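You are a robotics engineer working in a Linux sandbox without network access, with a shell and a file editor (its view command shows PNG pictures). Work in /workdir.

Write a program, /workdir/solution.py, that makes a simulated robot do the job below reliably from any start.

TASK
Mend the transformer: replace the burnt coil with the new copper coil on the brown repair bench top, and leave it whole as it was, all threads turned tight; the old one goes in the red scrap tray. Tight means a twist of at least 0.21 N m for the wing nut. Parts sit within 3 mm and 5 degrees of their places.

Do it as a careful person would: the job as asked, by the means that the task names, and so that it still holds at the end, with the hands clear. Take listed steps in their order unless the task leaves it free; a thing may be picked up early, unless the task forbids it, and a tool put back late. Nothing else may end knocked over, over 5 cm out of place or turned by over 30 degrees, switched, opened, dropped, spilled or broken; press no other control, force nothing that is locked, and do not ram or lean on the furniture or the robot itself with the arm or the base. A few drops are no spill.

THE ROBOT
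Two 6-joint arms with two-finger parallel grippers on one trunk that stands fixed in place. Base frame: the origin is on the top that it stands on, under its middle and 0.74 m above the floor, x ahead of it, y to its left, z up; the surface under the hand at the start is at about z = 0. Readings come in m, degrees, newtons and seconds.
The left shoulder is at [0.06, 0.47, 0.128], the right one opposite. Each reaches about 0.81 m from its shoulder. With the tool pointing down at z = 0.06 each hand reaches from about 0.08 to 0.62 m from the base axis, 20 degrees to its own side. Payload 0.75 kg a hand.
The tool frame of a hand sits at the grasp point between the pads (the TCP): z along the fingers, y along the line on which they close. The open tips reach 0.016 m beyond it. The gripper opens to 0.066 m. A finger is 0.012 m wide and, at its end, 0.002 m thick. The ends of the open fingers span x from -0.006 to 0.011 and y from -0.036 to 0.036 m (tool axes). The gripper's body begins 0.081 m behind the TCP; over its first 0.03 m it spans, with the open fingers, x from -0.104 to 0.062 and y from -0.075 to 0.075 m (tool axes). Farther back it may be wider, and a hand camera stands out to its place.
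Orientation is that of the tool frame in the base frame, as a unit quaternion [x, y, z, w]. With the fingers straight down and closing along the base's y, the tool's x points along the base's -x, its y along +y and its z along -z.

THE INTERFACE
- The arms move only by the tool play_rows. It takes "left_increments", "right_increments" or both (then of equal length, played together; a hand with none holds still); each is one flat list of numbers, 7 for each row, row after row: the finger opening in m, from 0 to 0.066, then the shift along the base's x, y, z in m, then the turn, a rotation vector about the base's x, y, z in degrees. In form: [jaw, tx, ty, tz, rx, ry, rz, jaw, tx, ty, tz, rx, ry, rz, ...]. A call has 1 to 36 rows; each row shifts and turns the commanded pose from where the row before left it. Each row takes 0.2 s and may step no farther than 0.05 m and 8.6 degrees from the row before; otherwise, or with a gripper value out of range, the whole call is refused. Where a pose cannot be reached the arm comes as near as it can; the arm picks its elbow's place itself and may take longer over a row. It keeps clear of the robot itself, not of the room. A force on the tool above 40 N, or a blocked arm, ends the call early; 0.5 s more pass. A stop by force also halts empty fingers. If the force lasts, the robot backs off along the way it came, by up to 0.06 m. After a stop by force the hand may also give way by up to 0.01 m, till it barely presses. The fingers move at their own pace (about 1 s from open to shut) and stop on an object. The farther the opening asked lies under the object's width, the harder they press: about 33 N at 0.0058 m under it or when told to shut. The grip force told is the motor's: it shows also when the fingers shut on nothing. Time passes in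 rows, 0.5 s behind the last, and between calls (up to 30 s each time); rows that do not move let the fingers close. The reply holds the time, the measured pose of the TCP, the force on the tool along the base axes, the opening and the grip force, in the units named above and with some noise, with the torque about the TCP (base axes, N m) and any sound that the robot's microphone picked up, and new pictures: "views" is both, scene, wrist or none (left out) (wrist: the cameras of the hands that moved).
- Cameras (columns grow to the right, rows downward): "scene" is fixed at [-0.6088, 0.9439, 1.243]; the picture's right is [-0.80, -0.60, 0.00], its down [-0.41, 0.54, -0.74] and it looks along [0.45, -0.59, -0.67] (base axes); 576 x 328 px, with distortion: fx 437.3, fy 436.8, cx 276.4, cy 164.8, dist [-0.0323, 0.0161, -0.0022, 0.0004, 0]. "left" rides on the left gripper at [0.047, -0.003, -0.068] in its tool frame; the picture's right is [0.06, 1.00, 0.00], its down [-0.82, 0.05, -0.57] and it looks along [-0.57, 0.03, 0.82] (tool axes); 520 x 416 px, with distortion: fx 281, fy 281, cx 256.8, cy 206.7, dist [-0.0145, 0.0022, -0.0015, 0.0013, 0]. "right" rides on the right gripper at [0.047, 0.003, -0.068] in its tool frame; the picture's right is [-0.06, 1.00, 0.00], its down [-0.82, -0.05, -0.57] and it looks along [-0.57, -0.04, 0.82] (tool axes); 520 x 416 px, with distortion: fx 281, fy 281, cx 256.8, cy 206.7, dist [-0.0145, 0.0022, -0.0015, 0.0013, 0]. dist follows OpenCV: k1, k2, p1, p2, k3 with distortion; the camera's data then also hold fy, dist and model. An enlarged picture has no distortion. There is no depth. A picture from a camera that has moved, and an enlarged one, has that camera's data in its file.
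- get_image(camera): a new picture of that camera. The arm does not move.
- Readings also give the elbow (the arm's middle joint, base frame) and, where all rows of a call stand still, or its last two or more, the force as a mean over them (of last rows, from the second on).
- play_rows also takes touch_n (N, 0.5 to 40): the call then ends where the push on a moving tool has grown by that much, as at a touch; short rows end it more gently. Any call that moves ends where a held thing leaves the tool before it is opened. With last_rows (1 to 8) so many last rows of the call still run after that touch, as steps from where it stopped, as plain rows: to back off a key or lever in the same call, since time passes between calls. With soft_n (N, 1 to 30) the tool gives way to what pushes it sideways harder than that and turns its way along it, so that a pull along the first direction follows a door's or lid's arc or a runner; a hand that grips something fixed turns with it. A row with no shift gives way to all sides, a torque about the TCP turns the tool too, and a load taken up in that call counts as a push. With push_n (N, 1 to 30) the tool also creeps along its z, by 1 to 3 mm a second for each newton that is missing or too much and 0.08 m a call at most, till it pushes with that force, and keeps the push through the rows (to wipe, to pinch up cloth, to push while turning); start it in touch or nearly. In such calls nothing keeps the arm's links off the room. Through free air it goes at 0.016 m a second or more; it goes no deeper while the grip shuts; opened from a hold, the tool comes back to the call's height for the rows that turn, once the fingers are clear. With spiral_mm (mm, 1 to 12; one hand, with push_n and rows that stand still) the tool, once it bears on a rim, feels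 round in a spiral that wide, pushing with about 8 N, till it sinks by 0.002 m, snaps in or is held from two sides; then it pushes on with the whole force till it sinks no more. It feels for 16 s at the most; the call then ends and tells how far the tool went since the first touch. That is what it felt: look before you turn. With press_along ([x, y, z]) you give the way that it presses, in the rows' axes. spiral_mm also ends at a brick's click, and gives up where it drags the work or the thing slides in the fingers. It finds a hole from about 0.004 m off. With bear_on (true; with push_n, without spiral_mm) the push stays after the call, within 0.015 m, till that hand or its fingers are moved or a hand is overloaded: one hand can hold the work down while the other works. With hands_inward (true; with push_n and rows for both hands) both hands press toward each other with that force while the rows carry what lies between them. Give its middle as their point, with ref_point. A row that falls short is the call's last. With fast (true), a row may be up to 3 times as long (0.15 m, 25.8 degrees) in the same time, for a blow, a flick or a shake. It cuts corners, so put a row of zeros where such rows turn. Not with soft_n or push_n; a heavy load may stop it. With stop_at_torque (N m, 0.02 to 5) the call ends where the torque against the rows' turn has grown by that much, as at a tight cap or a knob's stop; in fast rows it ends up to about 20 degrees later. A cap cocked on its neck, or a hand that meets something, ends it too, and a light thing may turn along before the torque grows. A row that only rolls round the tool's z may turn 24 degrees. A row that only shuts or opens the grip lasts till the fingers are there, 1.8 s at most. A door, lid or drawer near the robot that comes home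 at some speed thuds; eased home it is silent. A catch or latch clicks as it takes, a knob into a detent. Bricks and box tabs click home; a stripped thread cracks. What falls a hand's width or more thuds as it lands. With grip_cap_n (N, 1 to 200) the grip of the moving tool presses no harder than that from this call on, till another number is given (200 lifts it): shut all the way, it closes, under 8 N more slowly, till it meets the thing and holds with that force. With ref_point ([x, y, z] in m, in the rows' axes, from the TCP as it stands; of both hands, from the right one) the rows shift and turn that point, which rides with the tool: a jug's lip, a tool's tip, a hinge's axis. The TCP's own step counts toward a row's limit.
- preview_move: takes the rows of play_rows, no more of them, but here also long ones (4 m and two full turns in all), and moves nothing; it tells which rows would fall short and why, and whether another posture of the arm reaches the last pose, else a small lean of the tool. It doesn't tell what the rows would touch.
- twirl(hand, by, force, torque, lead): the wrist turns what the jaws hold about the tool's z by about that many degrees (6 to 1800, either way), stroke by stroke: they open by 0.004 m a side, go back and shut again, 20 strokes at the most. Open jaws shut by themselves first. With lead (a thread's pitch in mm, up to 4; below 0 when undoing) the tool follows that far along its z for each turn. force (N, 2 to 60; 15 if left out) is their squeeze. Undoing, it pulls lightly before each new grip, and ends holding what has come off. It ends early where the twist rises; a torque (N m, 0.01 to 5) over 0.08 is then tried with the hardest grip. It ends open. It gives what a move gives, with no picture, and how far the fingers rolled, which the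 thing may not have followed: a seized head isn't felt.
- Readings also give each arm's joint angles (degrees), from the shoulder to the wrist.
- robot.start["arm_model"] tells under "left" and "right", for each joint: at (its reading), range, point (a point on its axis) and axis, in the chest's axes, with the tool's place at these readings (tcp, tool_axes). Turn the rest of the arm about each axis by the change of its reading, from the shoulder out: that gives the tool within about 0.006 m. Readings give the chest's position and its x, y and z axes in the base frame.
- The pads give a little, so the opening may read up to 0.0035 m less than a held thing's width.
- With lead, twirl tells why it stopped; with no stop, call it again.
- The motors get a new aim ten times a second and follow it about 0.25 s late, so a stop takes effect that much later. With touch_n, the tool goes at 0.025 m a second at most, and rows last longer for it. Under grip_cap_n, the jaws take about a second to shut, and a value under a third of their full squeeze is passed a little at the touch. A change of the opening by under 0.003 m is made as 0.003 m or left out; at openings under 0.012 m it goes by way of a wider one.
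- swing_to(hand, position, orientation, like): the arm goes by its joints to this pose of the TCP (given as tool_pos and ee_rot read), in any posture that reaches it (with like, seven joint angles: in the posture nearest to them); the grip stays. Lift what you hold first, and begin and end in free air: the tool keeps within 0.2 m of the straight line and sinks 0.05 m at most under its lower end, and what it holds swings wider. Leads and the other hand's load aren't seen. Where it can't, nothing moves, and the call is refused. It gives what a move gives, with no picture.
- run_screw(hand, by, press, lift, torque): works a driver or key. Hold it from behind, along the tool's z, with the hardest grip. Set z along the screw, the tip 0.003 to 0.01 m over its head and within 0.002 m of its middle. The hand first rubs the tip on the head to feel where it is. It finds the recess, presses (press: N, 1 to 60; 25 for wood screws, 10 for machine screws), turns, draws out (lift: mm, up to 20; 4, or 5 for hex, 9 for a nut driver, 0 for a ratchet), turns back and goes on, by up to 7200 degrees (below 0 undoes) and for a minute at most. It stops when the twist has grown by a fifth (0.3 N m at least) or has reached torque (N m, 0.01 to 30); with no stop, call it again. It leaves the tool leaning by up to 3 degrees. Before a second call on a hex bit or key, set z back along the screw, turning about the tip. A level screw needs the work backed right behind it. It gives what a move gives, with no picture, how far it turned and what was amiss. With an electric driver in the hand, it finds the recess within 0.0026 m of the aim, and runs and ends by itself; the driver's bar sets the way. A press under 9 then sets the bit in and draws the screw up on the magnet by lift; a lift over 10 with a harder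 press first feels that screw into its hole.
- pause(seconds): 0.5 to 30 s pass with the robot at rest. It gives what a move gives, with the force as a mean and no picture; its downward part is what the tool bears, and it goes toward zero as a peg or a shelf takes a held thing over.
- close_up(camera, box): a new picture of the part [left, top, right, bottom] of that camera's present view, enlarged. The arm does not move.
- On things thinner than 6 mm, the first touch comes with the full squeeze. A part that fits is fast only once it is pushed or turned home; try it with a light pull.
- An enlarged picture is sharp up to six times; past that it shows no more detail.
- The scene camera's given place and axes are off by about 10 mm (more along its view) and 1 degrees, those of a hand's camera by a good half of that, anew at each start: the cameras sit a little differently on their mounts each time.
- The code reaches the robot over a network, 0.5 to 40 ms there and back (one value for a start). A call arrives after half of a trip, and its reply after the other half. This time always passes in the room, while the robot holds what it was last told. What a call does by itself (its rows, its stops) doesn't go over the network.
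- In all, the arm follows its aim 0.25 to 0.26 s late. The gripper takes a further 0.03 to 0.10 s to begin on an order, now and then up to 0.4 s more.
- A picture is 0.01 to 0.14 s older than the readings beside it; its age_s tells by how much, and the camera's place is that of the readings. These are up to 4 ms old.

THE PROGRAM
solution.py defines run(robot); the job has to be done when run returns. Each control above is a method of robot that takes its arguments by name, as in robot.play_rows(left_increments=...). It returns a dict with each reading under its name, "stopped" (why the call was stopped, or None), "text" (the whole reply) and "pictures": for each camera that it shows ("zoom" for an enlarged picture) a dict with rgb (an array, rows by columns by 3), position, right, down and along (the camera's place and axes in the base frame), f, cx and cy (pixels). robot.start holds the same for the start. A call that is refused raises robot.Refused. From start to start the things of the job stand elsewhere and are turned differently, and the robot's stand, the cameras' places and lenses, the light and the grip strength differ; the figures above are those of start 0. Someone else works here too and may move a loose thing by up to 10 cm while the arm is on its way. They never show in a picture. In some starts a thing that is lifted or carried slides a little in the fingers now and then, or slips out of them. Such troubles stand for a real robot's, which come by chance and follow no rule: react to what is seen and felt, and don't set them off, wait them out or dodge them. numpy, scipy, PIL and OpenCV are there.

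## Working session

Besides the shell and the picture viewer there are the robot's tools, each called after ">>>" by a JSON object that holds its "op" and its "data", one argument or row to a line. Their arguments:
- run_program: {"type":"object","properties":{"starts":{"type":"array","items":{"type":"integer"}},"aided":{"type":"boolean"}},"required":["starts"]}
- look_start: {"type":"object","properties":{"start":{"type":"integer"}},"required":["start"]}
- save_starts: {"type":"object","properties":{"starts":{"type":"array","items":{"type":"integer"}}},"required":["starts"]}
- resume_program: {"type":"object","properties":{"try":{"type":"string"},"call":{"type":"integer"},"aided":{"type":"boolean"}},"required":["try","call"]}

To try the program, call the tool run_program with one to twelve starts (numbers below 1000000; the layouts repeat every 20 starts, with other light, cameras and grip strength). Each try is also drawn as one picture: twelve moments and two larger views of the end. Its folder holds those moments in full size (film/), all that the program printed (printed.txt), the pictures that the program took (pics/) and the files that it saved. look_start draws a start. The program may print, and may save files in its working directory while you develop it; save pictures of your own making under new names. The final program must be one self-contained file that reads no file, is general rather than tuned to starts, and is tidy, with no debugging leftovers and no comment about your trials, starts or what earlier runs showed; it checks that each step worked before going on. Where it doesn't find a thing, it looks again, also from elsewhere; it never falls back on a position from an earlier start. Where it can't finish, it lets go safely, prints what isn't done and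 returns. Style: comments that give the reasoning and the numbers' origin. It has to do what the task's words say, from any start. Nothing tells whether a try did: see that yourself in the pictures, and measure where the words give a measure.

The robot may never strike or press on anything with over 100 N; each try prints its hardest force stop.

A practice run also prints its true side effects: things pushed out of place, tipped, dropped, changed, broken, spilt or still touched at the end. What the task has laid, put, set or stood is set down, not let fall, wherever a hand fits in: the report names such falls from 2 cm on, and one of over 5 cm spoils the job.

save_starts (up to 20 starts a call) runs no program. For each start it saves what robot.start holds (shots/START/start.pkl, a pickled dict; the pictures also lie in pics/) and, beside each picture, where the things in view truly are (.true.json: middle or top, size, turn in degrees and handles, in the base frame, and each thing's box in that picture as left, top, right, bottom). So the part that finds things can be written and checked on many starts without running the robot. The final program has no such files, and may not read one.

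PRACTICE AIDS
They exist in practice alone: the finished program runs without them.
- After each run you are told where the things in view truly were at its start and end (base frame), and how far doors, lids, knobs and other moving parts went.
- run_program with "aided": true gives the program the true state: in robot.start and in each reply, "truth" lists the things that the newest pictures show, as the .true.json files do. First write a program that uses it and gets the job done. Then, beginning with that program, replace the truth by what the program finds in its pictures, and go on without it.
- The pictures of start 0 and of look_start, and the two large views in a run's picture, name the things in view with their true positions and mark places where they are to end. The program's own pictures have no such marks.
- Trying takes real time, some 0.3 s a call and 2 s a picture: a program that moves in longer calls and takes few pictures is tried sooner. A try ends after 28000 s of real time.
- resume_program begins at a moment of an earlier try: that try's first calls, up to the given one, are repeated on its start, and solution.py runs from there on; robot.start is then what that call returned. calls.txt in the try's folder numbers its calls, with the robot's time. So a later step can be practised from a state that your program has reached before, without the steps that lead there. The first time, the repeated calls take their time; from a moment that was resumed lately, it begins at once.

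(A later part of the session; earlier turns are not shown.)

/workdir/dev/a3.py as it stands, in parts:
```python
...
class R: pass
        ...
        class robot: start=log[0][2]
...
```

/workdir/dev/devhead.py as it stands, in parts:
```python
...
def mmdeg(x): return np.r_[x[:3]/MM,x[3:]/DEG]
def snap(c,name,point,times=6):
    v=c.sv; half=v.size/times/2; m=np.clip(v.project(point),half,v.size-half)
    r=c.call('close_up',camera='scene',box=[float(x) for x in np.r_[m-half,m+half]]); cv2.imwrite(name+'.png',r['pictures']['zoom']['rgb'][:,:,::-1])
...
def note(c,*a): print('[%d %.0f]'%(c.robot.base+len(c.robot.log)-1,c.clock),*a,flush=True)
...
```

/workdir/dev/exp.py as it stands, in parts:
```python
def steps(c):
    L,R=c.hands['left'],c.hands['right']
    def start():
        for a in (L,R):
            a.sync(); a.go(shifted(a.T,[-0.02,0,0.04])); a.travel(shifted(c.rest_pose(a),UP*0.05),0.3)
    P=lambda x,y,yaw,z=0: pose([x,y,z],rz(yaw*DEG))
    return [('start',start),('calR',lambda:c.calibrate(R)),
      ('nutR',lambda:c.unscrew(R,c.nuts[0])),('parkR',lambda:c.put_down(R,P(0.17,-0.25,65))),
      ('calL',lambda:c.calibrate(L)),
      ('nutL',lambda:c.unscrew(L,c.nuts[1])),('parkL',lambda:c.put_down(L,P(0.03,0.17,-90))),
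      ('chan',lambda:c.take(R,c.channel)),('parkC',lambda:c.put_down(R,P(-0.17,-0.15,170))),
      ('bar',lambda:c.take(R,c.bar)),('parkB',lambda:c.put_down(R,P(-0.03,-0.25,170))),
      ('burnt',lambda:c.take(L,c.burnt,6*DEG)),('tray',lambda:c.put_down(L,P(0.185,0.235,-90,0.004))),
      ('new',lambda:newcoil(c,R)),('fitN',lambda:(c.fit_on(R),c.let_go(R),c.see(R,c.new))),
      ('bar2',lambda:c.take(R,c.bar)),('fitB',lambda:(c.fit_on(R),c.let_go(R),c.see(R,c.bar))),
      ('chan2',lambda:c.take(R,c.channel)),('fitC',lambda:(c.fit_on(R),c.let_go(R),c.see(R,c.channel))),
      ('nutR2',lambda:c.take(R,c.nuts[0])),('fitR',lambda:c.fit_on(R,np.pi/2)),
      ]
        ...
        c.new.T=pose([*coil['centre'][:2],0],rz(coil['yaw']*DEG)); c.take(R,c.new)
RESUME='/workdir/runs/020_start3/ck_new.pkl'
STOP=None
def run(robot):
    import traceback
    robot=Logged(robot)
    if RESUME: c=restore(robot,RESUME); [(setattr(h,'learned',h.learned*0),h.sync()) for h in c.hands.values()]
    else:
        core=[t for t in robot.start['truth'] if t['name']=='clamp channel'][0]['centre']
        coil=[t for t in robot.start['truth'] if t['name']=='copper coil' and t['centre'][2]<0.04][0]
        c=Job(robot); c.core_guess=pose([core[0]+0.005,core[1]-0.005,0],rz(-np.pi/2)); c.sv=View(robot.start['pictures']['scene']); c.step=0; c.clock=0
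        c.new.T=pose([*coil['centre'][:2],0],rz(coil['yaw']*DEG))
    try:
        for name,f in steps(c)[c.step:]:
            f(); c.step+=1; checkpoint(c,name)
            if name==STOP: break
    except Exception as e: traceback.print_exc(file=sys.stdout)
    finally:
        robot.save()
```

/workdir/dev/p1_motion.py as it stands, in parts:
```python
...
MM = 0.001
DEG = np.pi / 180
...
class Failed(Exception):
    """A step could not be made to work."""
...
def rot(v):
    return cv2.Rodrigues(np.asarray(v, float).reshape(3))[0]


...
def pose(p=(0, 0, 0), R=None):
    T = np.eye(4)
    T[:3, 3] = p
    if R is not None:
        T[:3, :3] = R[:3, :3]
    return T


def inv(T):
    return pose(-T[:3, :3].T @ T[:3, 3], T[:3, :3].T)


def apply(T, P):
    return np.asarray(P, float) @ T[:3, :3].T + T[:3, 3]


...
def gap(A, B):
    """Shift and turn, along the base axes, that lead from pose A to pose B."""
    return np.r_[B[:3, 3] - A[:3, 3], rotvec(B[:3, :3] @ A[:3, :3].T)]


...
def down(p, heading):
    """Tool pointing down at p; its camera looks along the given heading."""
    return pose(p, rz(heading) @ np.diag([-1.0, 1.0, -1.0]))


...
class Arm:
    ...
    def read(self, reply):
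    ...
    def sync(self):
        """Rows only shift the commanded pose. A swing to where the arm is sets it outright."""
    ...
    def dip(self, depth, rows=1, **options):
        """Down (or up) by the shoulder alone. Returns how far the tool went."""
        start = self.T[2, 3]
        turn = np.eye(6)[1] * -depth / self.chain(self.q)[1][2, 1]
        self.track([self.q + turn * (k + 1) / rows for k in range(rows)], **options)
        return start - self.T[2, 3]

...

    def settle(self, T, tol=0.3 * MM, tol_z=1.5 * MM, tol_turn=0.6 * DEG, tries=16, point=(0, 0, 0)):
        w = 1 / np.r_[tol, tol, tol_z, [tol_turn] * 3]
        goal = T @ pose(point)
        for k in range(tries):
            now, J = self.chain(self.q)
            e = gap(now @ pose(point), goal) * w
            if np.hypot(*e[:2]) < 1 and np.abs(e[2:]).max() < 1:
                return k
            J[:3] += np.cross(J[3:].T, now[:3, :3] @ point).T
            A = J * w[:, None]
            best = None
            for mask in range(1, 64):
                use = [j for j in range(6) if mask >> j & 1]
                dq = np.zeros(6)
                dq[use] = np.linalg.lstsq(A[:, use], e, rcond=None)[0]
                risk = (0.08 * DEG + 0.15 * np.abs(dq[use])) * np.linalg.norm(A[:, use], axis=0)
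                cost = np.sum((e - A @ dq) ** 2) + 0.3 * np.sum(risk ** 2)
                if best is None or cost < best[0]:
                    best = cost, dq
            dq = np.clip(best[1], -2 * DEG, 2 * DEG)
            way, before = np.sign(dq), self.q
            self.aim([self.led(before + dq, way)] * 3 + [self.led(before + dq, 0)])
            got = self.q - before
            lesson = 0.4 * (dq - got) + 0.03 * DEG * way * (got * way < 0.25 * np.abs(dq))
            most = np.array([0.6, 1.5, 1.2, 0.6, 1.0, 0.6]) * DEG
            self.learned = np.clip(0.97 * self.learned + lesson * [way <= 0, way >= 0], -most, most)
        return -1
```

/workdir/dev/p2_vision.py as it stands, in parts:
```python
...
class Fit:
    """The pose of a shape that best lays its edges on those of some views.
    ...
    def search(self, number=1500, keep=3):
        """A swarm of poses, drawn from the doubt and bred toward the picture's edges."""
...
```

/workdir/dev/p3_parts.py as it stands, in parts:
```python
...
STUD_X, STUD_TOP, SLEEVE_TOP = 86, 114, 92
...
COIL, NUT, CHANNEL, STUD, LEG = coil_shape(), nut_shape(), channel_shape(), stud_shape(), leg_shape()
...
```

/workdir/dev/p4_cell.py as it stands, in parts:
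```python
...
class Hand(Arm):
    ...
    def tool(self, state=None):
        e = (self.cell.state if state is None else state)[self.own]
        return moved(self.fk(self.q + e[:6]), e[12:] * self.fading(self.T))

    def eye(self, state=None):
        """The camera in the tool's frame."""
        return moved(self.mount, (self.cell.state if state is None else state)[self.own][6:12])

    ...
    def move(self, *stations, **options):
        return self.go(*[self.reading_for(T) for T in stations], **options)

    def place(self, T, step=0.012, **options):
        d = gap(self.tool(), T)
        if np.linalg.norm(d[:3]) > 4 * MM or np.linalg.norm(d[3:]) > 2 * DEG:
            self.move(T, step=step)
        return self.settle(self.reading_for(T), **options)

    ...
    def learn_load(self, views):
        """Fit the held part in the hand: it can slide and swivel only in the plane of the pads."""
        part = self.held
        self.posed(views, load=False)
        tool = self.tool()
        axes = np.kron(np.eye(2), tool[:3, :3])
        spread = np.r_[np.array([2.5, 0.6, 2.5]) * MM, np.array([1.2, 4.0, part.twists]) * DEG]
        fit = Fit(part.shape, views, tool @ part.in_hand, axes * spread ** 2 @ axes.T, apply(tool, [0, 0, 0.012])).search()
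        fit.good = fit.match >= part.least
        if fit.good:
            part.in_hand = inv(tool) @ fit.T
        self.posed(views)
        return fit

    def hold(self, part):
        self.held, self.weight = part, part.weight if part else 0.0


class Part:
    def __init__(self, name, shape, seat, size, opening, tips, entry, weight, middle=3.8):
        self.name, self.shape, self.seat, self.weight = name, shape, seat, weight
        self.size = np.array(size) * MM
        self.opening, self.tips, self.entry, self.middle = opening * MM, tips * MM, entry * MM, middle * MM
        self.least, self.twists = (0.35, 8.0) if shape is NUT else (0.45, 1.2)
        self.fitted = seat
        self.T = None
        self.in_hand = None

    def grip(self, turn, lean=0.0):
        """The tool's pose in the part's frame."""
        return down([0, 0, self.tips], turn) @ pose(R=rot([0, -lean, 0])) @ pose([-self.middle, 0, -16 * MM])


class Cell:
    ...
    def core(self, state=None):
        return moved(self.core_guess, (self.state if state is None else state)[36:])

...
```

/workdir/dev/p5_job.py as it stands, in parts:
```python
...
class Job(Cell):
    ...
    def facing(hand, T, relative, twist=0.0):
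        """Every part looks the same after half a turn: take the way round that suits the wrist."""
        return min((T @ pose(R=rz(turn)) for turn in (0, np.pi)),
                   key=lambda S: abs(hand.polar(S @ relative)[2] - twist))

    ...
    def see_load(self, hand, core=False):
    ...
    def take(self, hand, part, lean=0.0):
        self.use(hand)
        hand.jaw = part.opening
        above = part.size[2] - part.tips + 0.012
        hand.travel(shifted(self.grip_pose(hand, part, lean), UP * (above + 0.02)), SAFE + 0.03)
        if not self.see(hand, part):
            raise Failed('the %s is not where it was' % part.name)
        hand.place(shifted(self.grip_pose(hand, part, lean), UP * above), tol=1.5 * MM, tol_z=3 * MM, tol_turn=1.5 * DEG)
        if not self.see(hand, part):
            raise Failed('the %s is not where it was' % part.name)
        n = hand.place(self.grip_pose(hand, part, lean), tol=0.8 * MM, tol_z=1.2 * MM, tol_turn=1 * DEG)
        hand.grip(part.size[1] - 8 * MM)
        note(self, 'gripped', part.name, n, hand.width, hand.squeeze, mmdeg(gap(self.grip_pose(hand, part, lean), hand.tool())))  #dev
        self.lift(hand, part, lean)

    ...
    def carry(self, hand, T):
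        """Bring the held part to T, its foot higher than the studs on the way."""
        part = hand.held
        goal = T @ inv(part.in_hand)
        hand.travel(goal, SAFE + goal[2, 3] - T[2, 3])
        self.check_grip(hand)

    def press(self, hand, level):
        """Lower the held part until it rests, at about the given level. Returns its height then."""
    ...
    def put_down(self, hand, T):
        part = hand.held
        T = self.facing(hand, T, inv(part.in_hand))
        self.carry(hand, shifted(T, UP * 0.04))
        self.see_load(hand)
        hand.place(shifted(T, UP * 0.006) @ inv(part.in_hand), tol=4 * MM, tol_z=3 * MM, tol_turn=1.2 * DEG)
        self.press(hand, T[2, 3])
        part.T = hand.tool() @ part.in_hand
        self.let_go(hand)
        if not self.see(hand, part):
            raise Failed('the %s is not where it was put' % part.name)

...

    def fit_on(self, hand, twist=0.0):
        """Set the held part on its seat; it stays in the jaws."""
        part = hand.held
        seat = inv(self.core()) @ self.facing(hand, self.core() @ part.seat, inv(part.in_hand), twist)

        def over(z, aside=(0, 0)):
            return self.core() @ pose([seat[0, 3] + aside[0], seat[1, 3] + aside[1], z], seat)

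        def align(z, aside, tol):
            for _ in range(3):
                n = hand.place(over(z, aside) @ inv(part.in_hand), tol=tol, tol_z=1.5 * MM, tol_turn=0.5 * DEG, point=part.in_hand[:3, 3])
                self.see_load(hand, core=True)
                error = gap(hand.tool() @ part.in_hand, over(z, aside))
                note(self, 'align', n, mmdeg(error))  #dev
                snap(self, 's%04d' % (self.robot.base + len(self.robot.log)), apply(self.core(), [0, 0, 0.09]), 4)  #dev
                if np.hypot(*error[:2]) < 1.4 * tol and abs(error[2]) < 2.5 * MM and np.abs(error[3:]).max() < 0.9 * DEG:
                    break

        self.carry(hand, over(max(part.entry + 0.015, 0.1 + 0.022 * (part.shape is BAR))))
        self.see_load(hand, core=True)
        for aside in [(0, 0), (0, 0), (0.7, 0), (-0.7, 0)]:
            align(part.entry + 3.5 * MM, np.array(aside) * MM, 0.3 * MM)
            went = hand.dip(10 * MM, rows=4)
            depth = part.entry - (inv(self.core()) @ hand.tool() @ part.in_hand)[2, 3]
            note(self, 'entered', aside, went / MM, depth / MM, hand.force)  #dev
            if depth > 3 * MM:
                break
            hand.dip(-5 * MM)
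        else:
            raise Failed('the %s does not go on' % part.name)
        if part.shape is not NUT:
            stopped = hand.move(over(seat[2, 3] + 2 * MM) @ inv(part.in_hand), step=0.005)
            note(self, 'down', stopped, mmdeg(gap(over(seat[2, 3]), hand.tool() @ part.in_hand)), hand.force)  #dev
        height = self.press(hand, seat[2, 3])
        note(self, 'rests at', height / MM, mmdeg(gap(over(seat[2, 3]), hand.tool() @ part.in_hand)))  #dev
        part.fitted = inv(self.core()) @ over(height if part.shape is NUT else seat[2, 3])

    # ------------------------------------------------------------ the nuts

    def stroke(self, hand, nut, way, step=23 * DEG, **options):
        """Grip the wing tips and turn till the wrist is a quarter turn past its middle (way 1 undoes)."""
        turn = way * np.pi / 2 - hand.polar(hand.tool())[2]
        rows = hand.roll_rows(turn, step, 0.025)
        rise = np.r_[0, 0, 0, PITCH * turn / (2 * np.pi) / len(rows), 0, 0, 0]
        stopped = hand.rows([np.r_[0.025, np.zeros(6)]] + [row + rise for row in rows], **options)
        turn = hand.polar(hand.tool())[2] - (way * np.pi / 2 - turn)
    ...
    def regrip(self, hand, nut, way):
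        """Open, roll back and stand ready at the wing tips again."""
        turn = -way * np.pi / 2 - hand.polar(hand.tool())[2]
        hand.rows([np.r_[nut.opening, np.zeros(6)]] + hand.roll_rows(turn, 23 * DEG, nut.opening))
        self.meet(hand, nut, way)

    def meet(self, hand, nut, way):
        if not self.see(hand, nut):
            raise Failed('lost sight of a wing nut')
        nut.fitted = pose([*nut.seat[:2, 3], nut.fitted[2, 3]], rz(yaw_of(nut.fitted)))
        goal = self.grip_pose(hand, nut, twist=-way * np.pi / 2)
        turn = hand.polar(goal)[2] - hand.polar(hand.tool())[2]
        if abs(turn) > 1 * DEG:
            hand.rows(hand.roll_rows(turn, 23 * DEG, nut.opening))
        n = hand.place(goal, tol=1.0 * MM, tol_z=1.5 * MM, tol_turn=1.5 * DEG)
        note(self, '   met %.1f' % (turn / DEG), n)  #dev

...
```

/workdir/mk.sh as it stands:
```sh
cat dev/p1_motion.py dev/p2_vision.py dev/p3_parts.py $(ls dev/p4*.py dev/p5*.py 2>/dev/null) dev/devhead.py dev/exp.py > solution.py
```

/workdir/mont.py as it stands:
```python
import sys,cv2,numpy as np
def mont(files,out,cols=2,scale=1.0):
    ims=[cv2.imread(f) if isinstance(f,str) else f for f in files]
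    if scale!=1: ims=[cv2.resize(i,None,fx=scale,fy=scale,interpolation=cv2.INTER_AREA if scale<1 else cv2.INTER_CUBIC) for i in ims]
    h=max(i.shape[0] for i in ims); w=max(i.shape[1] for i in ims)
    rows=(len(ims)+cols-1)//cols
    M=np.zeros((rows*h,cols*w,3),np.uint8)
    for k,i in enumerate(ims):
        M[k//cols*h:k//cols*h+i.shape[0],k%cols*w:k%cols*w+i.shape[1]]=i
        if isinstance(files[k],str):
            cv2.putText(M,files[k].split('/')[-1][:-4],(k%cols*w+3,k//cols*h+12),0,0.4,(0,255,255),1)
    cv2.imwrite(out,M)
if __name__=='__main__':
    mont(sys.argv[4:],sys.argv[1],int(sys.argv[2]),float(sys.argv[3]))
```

>>> {"op": "resume_program", "data": {
  "try": "020_start3",
  "call": 323,
  "aided": true
}}

```text
start 3: the program ran to its end; ended at 524 s after 37 calls; force stops 0; side effects: trafo yoke is still touched; picture: runs/021_start3/film.png
truly, at the start (base frame, m): copper coil middle [0.155, 0.015, 0.056], turned -90.0 degrees; copper coil middle [0.052, -0.159, 0.03], turned -130.0 degrees; copper coil middle [0.155, -0.095, 0.056], turned -90.0 degrees; laminated bar middle [0.155, -0.04, 0.088], turned -90.0 degrees; clamp channel middle [0.155, -0.04, 0.093], turned -90.0 degrees; wing nut middle [0.155, 0.046, 0.107], turned -90.0 degrees; wing nut middle [0.155, -0.126, 0.107], turned -90.0 degrees; burnt coil middle [0.155, -0.04, 0.056], turned -90.0 degrees; red scrap tray top [0.185, 0.235, 0.004], turned -90.0 degrees; leaflet middle [0.406, -0.135, 0.133], turned -106.0 degrees; red scrap tray middle [0.185, 0.235, 0.015], turned -90.0 degrees; transformer core middle [0.155, -0.04, 0.057], turned -90.0 degrees
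truly, at the end (base frame, m): copper coil middle [0.155, 0.015, 0.056], turned -90.0 degrees; copper coil middle [0.155, -0.04, 0.056], turned -90.0 degrees; copper coil middle [0.155, -0.095, 0.056], turned -90.0 degrees; laminated bar middle [0.155, -0.044, 0.136], turned -90.0 degrees; clamp channel middle [-0.162, -0.157, 0.006], turned -11.0 degrees; wing nut middle [0.031, 0.177, 0.009], turned 179.0 degrees; wing nut middle [0.163, -0.264, 0.009], turned -25.0 degrees; burnt coil middle [0.184, 0.237, 0.034], turned -90.0 degrees; red scrap tray top [0.185, 0.235, 0.004], turned -90.0 degrees; transformer core middle [0.155, -0.04, 0.057], turned -90.0 degrees; red scrap tray middle [0.185, 0.235, 0.015], turned -90.0 degrees; leaflet middle [0.406, -0.135, 0.133], turned -106.0 degrees
[328 478]    load 0.74 n1630 [-0.    0.04 -0.02  0.08  0.02 -0.07] in hand [-1.25  0.09 -0.11 -0.55  0.3   0.03]
[328 478]    core 0.74 n336 [ 0.62 -0.91 -1.13  0.43  0.02  0.06]
[333 483]    load 0.75 n1630 [ 0.   -0.   -0.02 -0.02  0.01  0.03] in hand [-1.25  0.1  -0.09 -0.56  0.28  0.  ]
[333 483]    core 0.75 n360 [-0.06  0.23  0.92  0.03  0.19  0.08]
[333 483] align 2 [-0.04  0.18  0.85  0.43  0.26 -0.13]
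[335 486] entered (0, 0) 8.402087481203774 5.706441964526729 [-1.5 -2.4 -4.9]
[336 489] down None [-0.42  0.54  0.81 -0.11  0.15 -0.21] [ 0.2  3.5 -1.8]
[337 491]    dip from 26.6 went 0.2 [ -2.7 -10.3  -2.2]
[337 491] rests at 26.403506202944154 [-0.41  1.01  0.6  -0.12  0.04 -0.1 ]
[342 495]    core 0.75 n805 [-0.48  0.51  0.53 -0.21 -0.21 -0.19]
[342 495]    see new coil 0.78 n1150 [ 0.52  0.12  0.13 -0.3  -0.3  -0.03] off seat [ -0.12   0.52   0.13  -0.47  -0.47 179.97]
== checkpoint fitN call 342 t 495.1
[345 503]    see laminated bar 0.88 n453 [ 2.   -0.52  0.39  1.59  0.25  0.03]
[349 507]    see laminated bar 0.89 n484 [-0.52  0.3   0.09  0.24  0.07 -0.08]
[354 514] gripped laminated bar 3 0.0278 26.9 [ 0.61  0.48  0.26  0.26  0.24 -0.15]
[355 517] lifted None [-1.43  2.31 32.15  0.39  0.14  0.19] lead [-0.09 -1.02 -0.37 -0.02  0.11  0.01] F [-1.5  4.1 -5. ] J [ 0.   -0.23 -0.24 -0.01  0.   -0.  ]
[357 517]    load 0.82 n515 [-0.46  0.58  0.34 -0.01  0.23 -0.01] in hand [-1.02 -0.07 -0.09 -0.26 -0.06 -0.14]
== checkpoint bar2 call 357 t 516.8
[360 524]    load 0.88 n507 [ 0.12 -2.9   1.06  0.52 -0.62  0.1 ] in hand [ 1.97 -0.1  -1.19  0.36  0.46 -0.24]
[360 524]    core 0.00 n0 [-0.45 -0.   -0.12 -0.    0.15  0.02]
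Traceback (most recent call last):
  File "solution.py", line 1179, in run
    f(); c.step+=1; checkpoint(c,name)
    ~^^
  File "solution.py", line 1156, in <lambda>
    ('bar2',lambda:c.take(R,c.bar)),('fitB',lambda:(c.fit_on(R),c.let_go(R),c.see(R,c.bar))),
                                                    ~~~~~~~~^^^
  File "solution.py", line 1029, in fit_on
    self.see_load(hand, core=True)
    ~~~~~~~~~~~~~^^^^^^^^^^^^^^^^^
  File "solution.py", line 937, in see_load
    self.see_core(hand, views)
    ~~~~~~~~~~~~~^^^^^^^^^^^^^
  File "solution.py", line 900, in see_core
    raise Failed('lost sight of the transformer')
<run_path>.Failed: lost sight of the transformer
```

```bash
cd /workdir && python3 - <<'E'
s=open('dev/p5_job.py').read()
old=s[s.index("    def fit_on(self"):s.index("    # ------------------------------------------------------------ the nuts")]
new='''    def fit_on(self, hand, twist=0.0):
        """Set the held part on its seat; it stays in the jaws."""
        part = hand.held
        long = part.size[0] > 0.1
        seat = inv(self.core()) @ self.facing(hand, self.core() @ part.seat, inv(part.in_hand), twist)

        def over(z, aside=(0, 0)):
            return self.core() @ pose([seat[0, 3] + aside[0], seat[1, 3] + aside[1], z], seat)

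        def bring(z, aside=(0, 0), tol=1 * MM):
            return hand.place(over(z, aside) @ inv(part.in_hand), tol=tol, tol_z=1.5 * MM,
                              tol_turn=(0.4 if long else 0.6) * DEG, point=part.in_hand[:3, 3])

        def highest_end():
            ends = np.outer([-1, 1], [part.size[0] / 2, 0, 0]) * long
            return apply(inv(self.core()) @ hand.tool() @ part.in_hand, ends)[:, 2].max()

        # A long part hides the transformer under it, so the hand takes its bearings from beside it.
        high = max(part.entry, STUD_TOP * MM * long) + 0.008
        beside = (0, 0.03 * long * np.sign(self.core()[:2, 1] @ self.core()[:2, 3]))
        self.carry(hand, over(high, beside))
        self.see_load(hand, core=True)
        if long:
            bring(high, beside, 2 * MM)
            self.see_load(hand, core=True)
            bring(high)
        for aside in np.array([(0, 0), (0, 0), (1, 0), (-1, 0), (0, 1), (0, -1), (2, 0), (-2, 0)]) * part.play:
            for _ in range(3):
                n = bring(part.entry + 3.5 * MM, aside, 0.3 * MM)
                self.see_load(hand, core=part is not self.channel)
                error = gap(hand.tool() @ part.in_hand, over(part.entry + 3.5 * MM, aside))
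                note(self, 'align', n, mmdeg(error))  #dev
                if np.hypot(*error[:2]) < 0.45 * MM and abs(error[2]) < 2.5 * MM and np.abs(error[3:]).max() < 0.8 * DEG:
                    break
            snap(self, 's%04d' % (self.robot.base + len(self.robot.log)), apply(self.core(), [0, 0, 0.09]), 4)  #dev
            went = hand.dip(10 * MM, rows=4)
            if long:
                self.see_load(hand)
            note(self, 'entered', aside / MM, went / MM, (part.entry - highest_end()) / MM, hand.force)  #dev
            if highest_end() < part.entry - 2.5 * MM:
                break
            hand.dip(-6 * MM)
        else:
            raise Failed('the %s does not go on' % part.name)
        if part.shape is not NUT:
            stopped = hand.move(over(seat[2, 3] + 2 * MM) @ inv(part.in_hand), step=0.005)
            note(self, 'down', stopped, mmdeg(gap(over(seat[2, 3]), hand.tool() @ part.in_hand)), hand.force)  #dev
        height = self.press(hand, seat[2, 3])
        note(self, 'rests at', height / MM, mmdeg(gap(over(seat[2, 3]), hand.tool() @ part.in_hand)))  #dev
        part.fitted = inv(self.core()) @ over(height if part.shape is NUT else seat[2, 3])

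'''
s=s.replace(old,new)
s+='''
    def screw(self, hand, nut):
        """Turn the nut down from where it sits on its stud until it is nearly home."""
        hand.hold(None)
        for _ in range(30):
            self.stroke(hand, nut, -1)
            self.regrip(hand, nut, -1)
            if nut.fitted[2, 3] < nut.seat[2, 3] + 1.0 * MM:
                return
        raise Failed('a wing nut does not go down')
'''
open('dev/p5_job.py','w').write(s)
s=open('dev/p4_cell.py').read()
s=s.replace("        self.fitted = seat\n","        self.fitted = seat\n").replace("class Part:\n","class Part:\n    play = 1 * MM\n\n")
open('dev/p4_cell.py','w').write(s)
s=open('dev/exp.py').read()
s=s.replace("020_start3/ck_new.pkl","021_start3/ck_bar2.pkl").replace("; [(setattr(h,'learned',h.learned*0),h.sync()) for h in c.hands.values()]","")
s=s.replace("('fitR',lambda:c.fit_on(R,np.pi/2)),","('fitR',lambda:c.fit_on(R,np.pi/2)),('screwR',lambda:c.screw(R,c.nuts[0])),")
open('dev/exp.py','w').write(s)
E
sh mk.sh
```

```text
(no output)
```

>>> {"op": "resume_program", "data": {
  "try": "021_start3",
  "call": 357,
  "aided": true
}}

```text
start 3: the program ran to its end; ended at 723 s after 179 calls; force stops 0; side effects: trafo yoke is still touched; picture: runs/022_start3/film.png
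truly, at the start (base frame, m): copper coil middle [0.155, 0.015, 0.056], turned -90.0 degrees; copper coil middle [0.052, -0.159, 0.03], turned -130.0 degrees; copper coil middle [0.155, -0.095, 0.056], turned -90.0 degrees; laminated bar middle [0.155, -0.04, 0.088], turned -90.0 degrees; clamp channel middle [0.155, -0.04, 0.093], turned -90.0 degrees; wing nut middle [0.155, 0.046, 0.107], turned -90.0 degrees; wing nut middle [0.155, -0.126, 0.107], turned -90.0 degrees; burnt coil middle [0.155, -0.04, 0.056], turned -90.0 degrees; red scrap tray top [0.185, 0.235, 0.004], turned -90.0 degrees; leaflet middle [0.406, -0.135, 0.133], turned -106.0 degrees; red scrap tray middle [0.185, 0.235, 0.015], turned -90.0 degrees; transformer core middle [0.155, -0.04, 0.057], turned -90.0 degrees
truly, at the end (base frame, m): copper coil middle [0.155, 0.015, 0.056], turned -90.0 degrees; copper coil middle [0.155, -0.04, 0.056], turned -90.0 degrees; copper coil middle [0.155, -0.095, 0.056], turned -90.0 degrees; laminated bar middle [0.155, -0.041, 0.103], turned -90.0 degrees; wing nut middle [0.031, 0.177, 0.009], turned 179.0 degrees; wing nut middle [0.163, -0.264, 0.009], turned -25.0 degrees; burnt coil middle [0.184, 0.237, 0.034], turned -90.0 degrees; red scrap tray top [0.185, 0.235, 0.004], turned -90.0 degrees; transformer core middle [0.155, -0.04, 0.057], turned -90.0 degrees; red scrap tray middle [0.185, 0.235, 0.015], turned -90.0 degrees; leaflet middle [0.406, -0.135, 0.133], turned -106.0 degrees

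[454 632]    core 0.73 n189 [-0.04 -0.07  0.19  0.14 -0.05  0.01]
[454 632] align 3 [ 0.06  0.13 -0.37  0.37  0.08 -0.03]
[458 635]    load 0.91 n507 [-0.02 -0.09 -0.06  0.06  0.23 -0.01] in hand [ 2.34  0.   -1.18 -0.15  0.44 -0.12]
[458 635] entered [-1.  0.] 8.000744079054073 2.2216185425344146 [ 1.4  3.9 -4.1]
[464 641]    load 0.90 n507 [ 0.03  0.09  0.07 -0.06 -0.27  0.01] in hand [ 2.24 -0.02 -1.25  0.12  0.37 -0.12]
[464 641]    core 0.75 n196 [ 0.13 -0.13  0.07 -0.07  0.01 -0.02]
[464 641] align 3 [-0.17 -0.06 -0.47  0.37  0.61 -0.01]
[468 644]    load 0.91 n507 [-0.03 -0.09 -0.05  0.04  0.31 -0.01] in hand [ 2.33  0.01 -1.2  -0.19  0.42 -0.12]
[468 644] entered [0. 1.] 8.193812065609984 2.3911956943673958 [ 1.2  5.1 -3.9]
[484 663]    load 0.89 n508 [ 0.06  0.15  0.06 -0.04 -0.67 -0.02] in hand [ 2.18 -0.07 -1.27  0.48  0.37 -0.1 ]
[484 663]    core 0.74 n190 [ 0.06  0.13  0.06 -0.05 -0.03  0.01]
[484 663] align 13 [-0.07  0.24 -0.76  0.19  0.66 -0.12]
[488 666]    load 0.91 n507 [-0.05 -0.11 -0.09  0.02  0.64 -0.01] in hand [ 2.29  0.01 -1.17 -0.16  0.4  -0.1 ]
[488 666] entered [ 0. -1.] 8.195223695584925 1.9823182499194014 [-0.3  1.1 -6.2]
[507 690]    load 0.90 n510 [ 0.04  0.04  0.06  0.25 -0.51 -0.01] in hand [ 2.3  -0.06 -1.24  0.36  0.65 -0.08]
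[507 690]    core 0.73 n245 [-0.13  0.01  0.32  0.01 -0.01  0.02]
[507 690] align -1 [-0.2  -0.08 -1.01  0.54  0.53  0.12]
[511 693]    load 0.92 n505 [-0.04 -0.03 -0.09 -0.28  0.45 -0.03] in hand [ 2.26 -0.01 -1.15 -0.1   0.37 -0.06]
[511 693] entered [2. 0.] 9.297266070887073 2.296750303995454 [ 0.1  0.4 -6.5]
[531 718]    load 0.90 n508 [ 0.02  0.04  0.01  0.02 -0.21 -0.02] in hand [ 2.23 -0.03 -1.15  0.11  0.39 -0.04]
[531 718]    core 0.75 n171 [-0.16 -0.08 -0.19  0.11 -0.04 -0.06]
[531 718] align -1 [-0.17  0.1  -0.25  0.16 -0.2   0.14]
[535 721]    load 0.91 n507 [-0.01 -0.09 -0.04  0.05  0.18 -0.01] in hand [ 2.33 -0.01 -1.12 -0.07  0.44 -0.04]
[535 721] entered [-2.  0.] 7.897690317335643 2.406361215093938 [ 1.2  1.6 -5.2]
Traceback (most recent call last):
  File "solution.py", line 1205, in run
    f(); c.step+=1; checkpoint(c,name)
    ~^^
  File "solution.py", line 1182, in <lambda>
    ('bar2',lambda:c.take(R,c.bar)),('fitB',lambda:(c.fit_on(R),c.let_go(R),c.see(R,c.bar))),
                                                    ~~~~~~~~^^^
  File "solution.py", line 1055, in fit_on
    raise Failed('the %s does not go on' % part.name)
<run_path>.Failed: the laminated bar does not go on
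```

```bash
cd /workdir && grep -E "entered|align" runs/022_start3/printed.txt | cut -c1-150 | head -12; ls runs/022_start3/*.png runs/022_start3/*.jpg | tr '\n' ' ' | sed 's/runs.022_start3.//g' | cut -c1-600; python3 mont.py /tmp/m.png 2 0.9 $(ls runs/022_start3/*.jpg | head -4) $(ls runs/022_start3/s0*.png | head -2)
```

```text
[378 546] align 8 [-0.61  0.23 -0.04  0.29  0.72 -0.  ]
[396 568] align -1 [ 0.07  0.26 -1.21  0.46  0.36 -0.03]
[400 571] entered [0. 0.] 8.0129510599449 1.4471547507808324 [ 0.2  1.  -5.8]
[419 595] align -1 [ 0.32 -0.5  -0.66  0.14  0.3  -0.05]
[424 600] align 3 [-0.05 -0.05 -0.6   0.2   0.76 -0.05]
[428 603] entered [0. 0.] 7.713182333534296 1.554851089708195 [ 0.4  1.1 -4.5]
[444 623] align 13 [-0.03 -0.25 -0.56  0.23  0.48 -0.  ]
[448 626] entered [1. 0.] 8.106673856872249 1.8341937493135534 [-1.1 -5.9 -7.6]
[454 632] align 3 [ 0.06  0.13 -0.37  0.37  0.08 -0.03]
[458 635] entered [-1.  0.] 8.000744079054073 2.2216185425344146 [ 1.4  3.9 -4.1]
[464 641] align 3 [-0.17 -0.06 -0.47  0.37  0.61 -0.01]
[468 644] entered [0. 1.] 8.193812065609984 2.3911956943673958 [ 1.2  5.1 -3.9]
film.png s0397.png s0425.png s0445.png s0455.png s0465.png s0485.png s0508.png s0532.png v0360_load.jpg v0366_load.jpg v0378_load.jpg v0396_load.jpg v0400_load.jpg v0419_load.jpg v0424_load.jpg v0428_load.jpg v0444_load.jpg v0448_load.jpg v0454_load.jpg v0458_load.jpg v0464_load.jpg v0468_load.jpg v0484_load.jpg v0488_load.jpg v0507_load.jpg v0511_load.jpg v0531_load.jpg v0535_load.jpg 
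```

View /tmp/m.png

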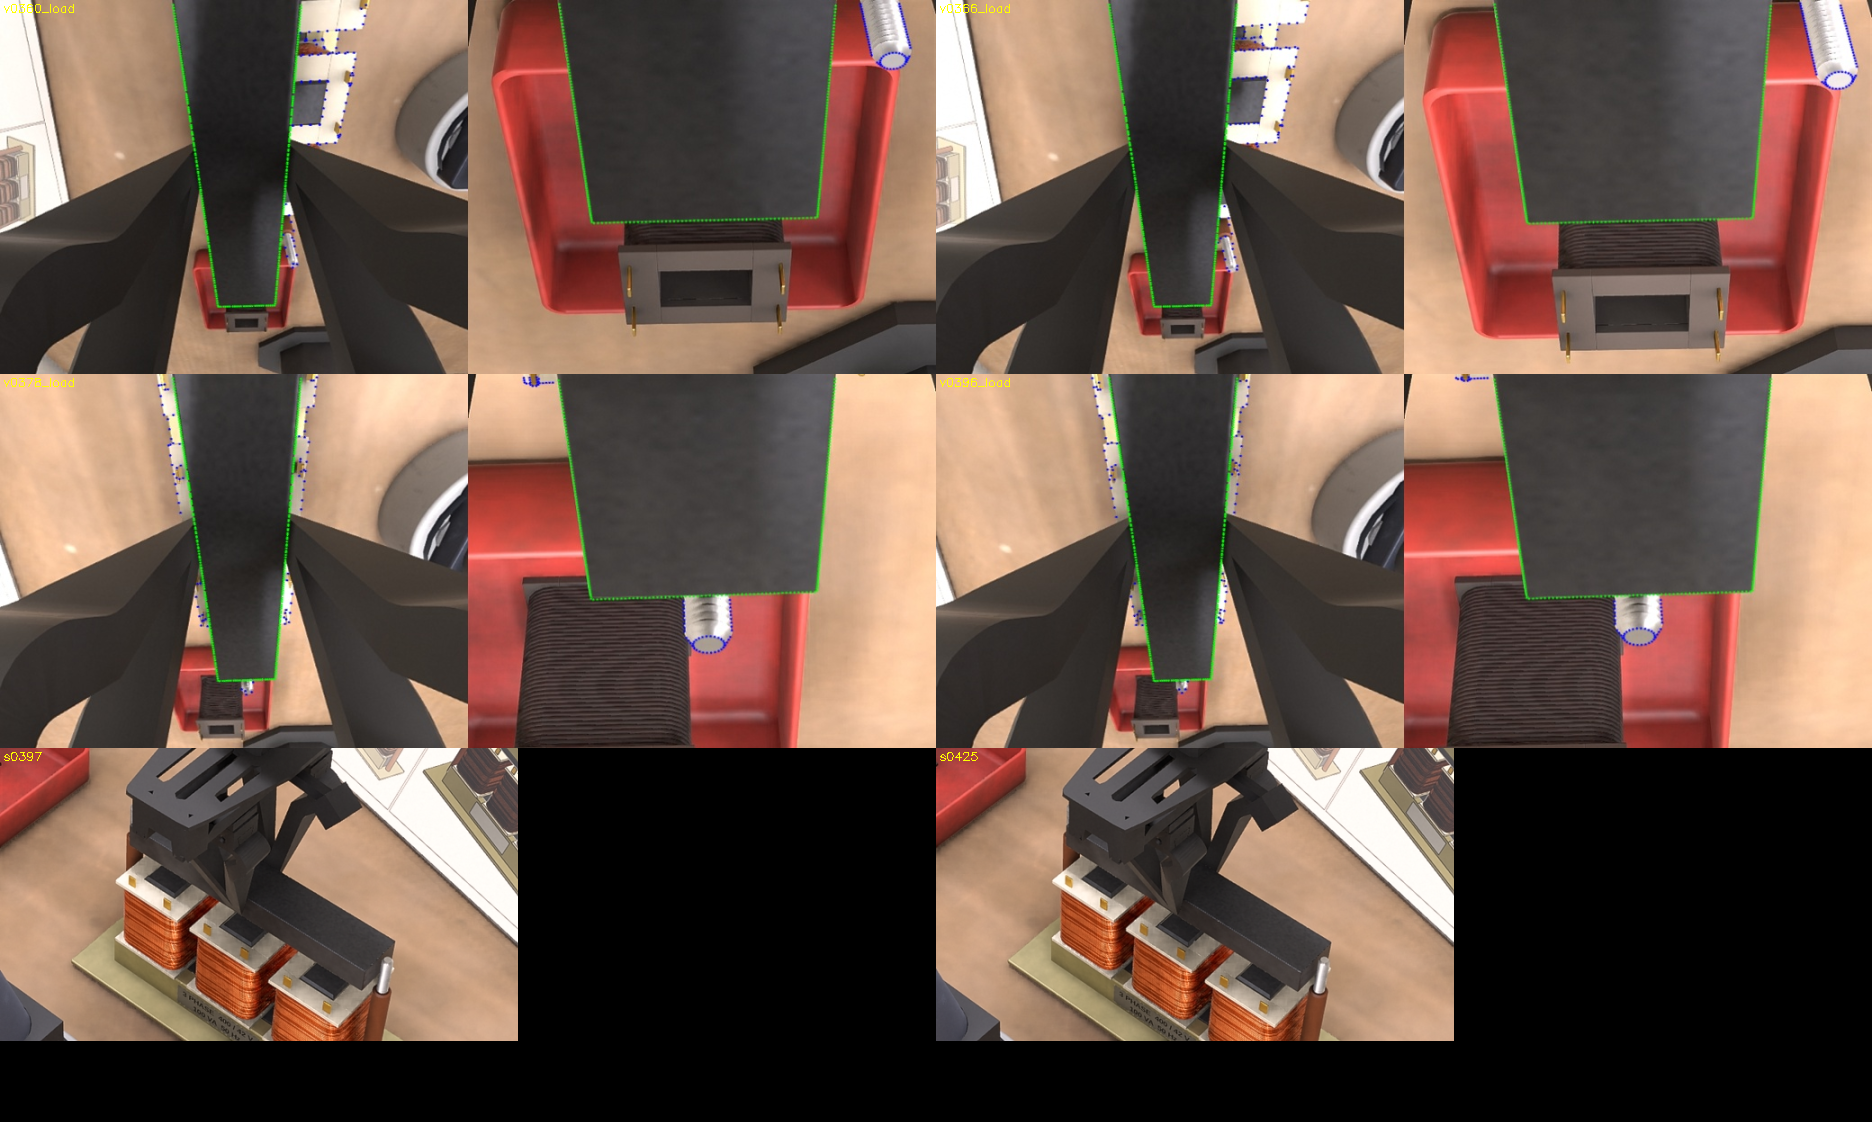

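```bash
cd /workdir && python3 - <<'E'
s=open('dev/p1_motion.py').read()
s=s.replace("tol_z=1.5 * MM, tol_turn=0.6 * DEG, tries=16, point=(0, 0, 0)):\n        w = 1 / np.r_[tol, tol, tol_z, [tol_turn] * 3]","tol_z=1.5 * MM, tilt=1 * DEG, yaw=1 * DEG, tries=16, point=(0, 0, 0)):\n        w = 1 / np.r_[tol, tol, tol_z, tilt, tilt, yaw]")
open('dev/p1_motion.py','w').write(s)
s=open('dev/p4_cell.py').read()
old=s[s.index("        tool = self.tool()\n        axes = np.kron"):s.index("        fit.good = fit.match >= part.least")]
new='''        tool, tips = self.tool(), np.array([0, 0, 0.012])
        across = part.in_hand[:3, 1] * np.sign(part.in_hand[1, 1])
        guess = pose(tips, rot(np.cross(across, [0, 1, 0]))) @ pose(-tips) @ part.in_hand
        guess[1, 3] = 0
        axes = np.kron(np.eye(2), tool[:3, :3])
        spread = np.r_[np.array([3.0, 0.4, 2.5]) * MM, np.array([0.4, 4.0, part.twists]) * DEG]
        fit = Fit(part.shape, views, tool @ guess, axes * spread ** 2 @ axes.T, apply(tool, tips)).search()
'''
s=s.replace(old,new).replace("else (0.45, 1.2)","else (0.45, 0.6)")
open('dev/p4_cell.py','w').write(s)
s=open('dev/p5_job.py').read()
s=s.replace("tol=1.5 * MM, tol_z=3 * MM, tol_turn=1.5 * DEG)","tol=1.5 * MM, tol_z=3 * MM, tilt=1.5 * DEG, yaw=1.5 * DEG)")
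s=s.replace("tol=0.8 * MM, tol_z=1.2 * MM, tol_turn=1 * DEG)","tol=0.9 * MM, tol_z=1.3 * MM)")
s=s.replace("tol=4 * MM, tol_z=3 * MM, tol_turn=1.2 * DEG)","tol=4 * MM, tol_z=3 * MM, yaw=3 * DEG)")
s=s.replace("tol=1.0 * MM, tol_z=1.5 * MM, tol_turn=1.5 * DEG)","tol=1.0 * MM, tilt=1.5 * DEG, yaw=2.5 * DEG)")
s=s.replace("""tol=tol, tol_z=1.5 * MM,
                              tol_turn=(0.4 if long else 0.6) * DEG, point""","""tol=tol, yaw=yaw, point""")
s=s.replace("        def over(z, aside","        yaw = 0.5 * MM / (part.size[0] / 2)\n\n        def over(z, aside").replace("inv(part.in_hand), twist)\n\n        yaw","inv(part.in_hand), twist)\n        yaw")
s=s.replace("""        def highest_end():
            ends = np.outer([-1, 1], [part.size[0] / 2, 0, 0]) * long
            return apply(inv(self.core()) @ hand.tool() @ part.in_hand, ends)[:, 2].max()

""","")
s=s.replace("n = bring(part.entry + 3.5 * MM, aside, 0.3 * MM)","n = bring(part.entry + 3.5 * MM, aside, 0.35 * MM)")
s=s.replace("if np.hypot(*error[:2]) < 0.45 * MM and abs(error[2]) < 2.5 * MM and np.abs(error[3:]).max() < 0.8 * DEG:","if np.all(np.abs(error) < [0.5 * MM, 0.5 * MM, 2.5 * MM, 1.5 * DEG, 1.5 * DEG, 1.4 * yaw]):")
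old=s[s.index("            went = hand.dip(10 * MM, rows=4)"):s.index("                break\n            hand.dip(-6")]
new='''            before = part.in_hand
            went = hand.dip(11 * MM, rows=4)
            if long:
                self.see_load(hand)
            # Caught at one end, a long part swivels between the pads while its middle goes on down.
            caught = abs(gap(before, part.in_hand)[4]) * part.size[0] / 2
            depth = part.entry - (inv(self.core()) @ hand.tool() @ part.in_hand)[2, 3] - caught
            note(self, 'entered', aside / MM, went / MM, depth / MM, caught / MM, hand.force)  #dev
            if depth > 3 * MM:
'''
s=s.replace(old,new)
open('dev/p5_job.py','w').write(s)
E
sh mk.sh
```

```text
(no output)
```

>>> {"op": "resume_program", "data": {
  "try": "021_start3",
  "call": 357,
  "aided": true
}}

```text
start 3: the program ran to its end; ended at 727 s after 157 calls; force stops 0; side effects: none; picture: runs/023_start3/film.png
truly, at the start (base frame, m): copper coil middle [0.155, 0.015, 0.056], turned -90.0 degrees; copper coil middle [0.052, -0.159, 0.03], turned -130.0 degrees; copper coil middle [0.155, -0.095, 0.056], turned -90.0 degrees; laminated bar middle [0.155, -0.04, 0.088], turned -90.0 degrees; clamp channel middle [0.155, -0.04, 0.093], turned -90.0 degrees; wing nut middle [0.155, 0.046, 0.107], turned -90.0 degrees; wing nut middle [0.155, -0.126, 0.107], turned -90.0 degrees; burnt coil middle [0.155, -0.04, 0.056], turned -90.0 degrees; red scrap tray top [0.185, 0.235, 0.004], turned -90.0 degrees; leaflet middle [0.406, -0.135, 0.133], turned -106.0 degrees; red scrap tray middle [0.185, 0.235, 0.015], turned -90.0 degrees; transformer core middle [0.155, -0.04, 0.057], turned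 -90.0 degrees
truly, at the end (base frame, m): copper coil middle [0.155, 0.015, 0.056], turned -90.0 degrees; copper coil middle [0.155, -0.04, 0.056], turned -90.0 degrees; copper coil middle [0.155, -0.095, 0.056], turned -90.0 degrees; laminated bar middle [0.155, -0.041, 0.088], turned -90.0 degrees; clamp channel middle [0.155, -0.041, 0.094], turned -90.0 degrees; wing nut middle [0.031, 0.177, 0.009], turned 179.0 degrees; wing nut middle [0.155, -0.126, 0.109], turned -105.0 degrees; burnt coil middle [0.184, 0.237, 0.034], turned -90.0 degrees; red scrap tray top [0.185, 0.235, 0.004], turned -90.0 degrees; transformer core middle [0.155, -0.04, 0.057], turned -90.0 degrees; red scrap tray middle [0.185, 0.235, 0.015], turned -90.0 degrees; leaflet middle [0.406, -0.135, 0.133], turned -106.0 degrees; yellow wound tooth middle [-0.115, -0.3, 0.034], turned -84.0 degrees
6   0.57  1.37  0.22  0.51  0.08]
[477 675]    core 0.68 n498 [ 0.08 -0.25 -0.01  0.01  0.1  -0.1 ]
[477 675]    see wing nut 0.69 n369 [-1.26  0.44 -0.02 -0.41 -1.44 -0.49] off seat [ -0.44  -1.26   4.06  -0.34  -2.14 164.83]
[478 677]    met 2.2 0
[479 680] stroke -180 None w 0.0316 F [-2.4 -0.6 -0.1] T 0.11 [-1.63  0.53  1.82  0.22  0.6   0.31]
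[482 682]    core 0.70 n504 [ 0.13  0.08 -0.02  0.03  0.05 -0.08]
[482 682]    see wing nut 0.69 n380 [-1.28  0.46 -0.07 -0.36 -1.43 -0.06] off seat [ -0.46  -1.27   3.5    1.47  -0.19 -14.76]
[483 684]    met 2.0 0
[484 687] stroke -180 None w 0.0316 F [-1.   3.3 -0.2] T 0.09 [-2.9   0.66  1.62  0.21  0.67  0.65]
[487 689]    core 0.69 n500 [ 0.1  -0.18  0.28  0.02  0.05 -0.  ]
[487 689]    see wing nut 0.70 n370 [-1.23  0.42  0.02 -0.41 -1.41 -0.18] off seat [ -0.43  -1.23   3.01  -0.34  -2.11 164.87]
[489 692]    met 2.1 1
[490 695] stroke -180 None w 0.0316 F [-2.8 -1.9  0.9] T 0.07 [-2.45  0.96  0.61 -0.03  0.52  0.34]
[493 698]    core 0.69 n512 [-0.15  0.12 -0.15  0.06  0.14 -0.01]
[493 698]    see wing nut 0.69 n370 [-1.27  0.44  0.1  -0.46 -1.45 -0.33] off seat [ -0.45  -1.27   2.61   1.5   -0.27 -15.45]
[494 699]    met 1.7 0
[495 702] stroke -180 None w 0.0316 F [-0.7  3.1  0.9] T 0.06 [-2.65  0.98  1.05  0.01  0.52  0.87]
[498 704]    core 0.70 n511 [-0.03 -0.04  0.23  0.02  0.1  -0.09]
[498 704]    see wing nut 0.69 n370 [-1.29  0.41 -0.13 -0.43 -1.46  0.03] off seat [ -0.42  -1.29   1.99  -0.34  -2.18 164.48]
[499 706]    met 1.4 0
[500 709] stroke -180 None w 0.0316 F [-2.1  0.6  0.5] T 0.04 [-3.09  1.1   0.94  0.03  0.62  0.87]
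[503 712]    core 0.67 n516 [ 0.04 -0.1  -0.17 -0.05  0.09  0.07]
[503 712]    see wing nut 0.70 n370 [-1.29  0.4   0.02 -0.46 -1.5  -0.04] off seat [ -0.4   -1.29   1.51   1.55  -0.26 -15.44]
[504 713]    met 1.4 0
[505 716] stroke -179 None w 0.0316 F [-2.6  3.1  0.6] T 0.09 [-2.52  0.77  1.34  0.02  0.41  0.34]
[508 719]    core 0.69 n521 [ 0.24  0.2   0.13  0.08  0.03 -0.22]
[508 719]    see wing nut 0.70 n370 [-1.26  0.43 -0.01 -0.38 -1.46 -0.21] off seat [ -0.44  -1.26   1.    -0.29  -2.17 165.34]
[509 720]    met 2.3 0
[510 723] stroke -181 None w 0.0316 F [-1.1  3.4  2.5] T 0.02 [-3.34  0.73  1.53  0.09  0.51  0.77]
[513 726]    core 0.66 n522 [-0.07 -0.22 -0.12  0.03  0.11  0.2 ]
[513 726]    see wing nut 0.67 n370 [-1.3   0.38  0.03 -0.44 -1.4  -0.1 ] off seat [ -0.39  -1.3    0.54   1.45  -0.26 -15.27]
[514 728]    met 1.9 0
== checkpoint screwR call 514 t 727.5
```

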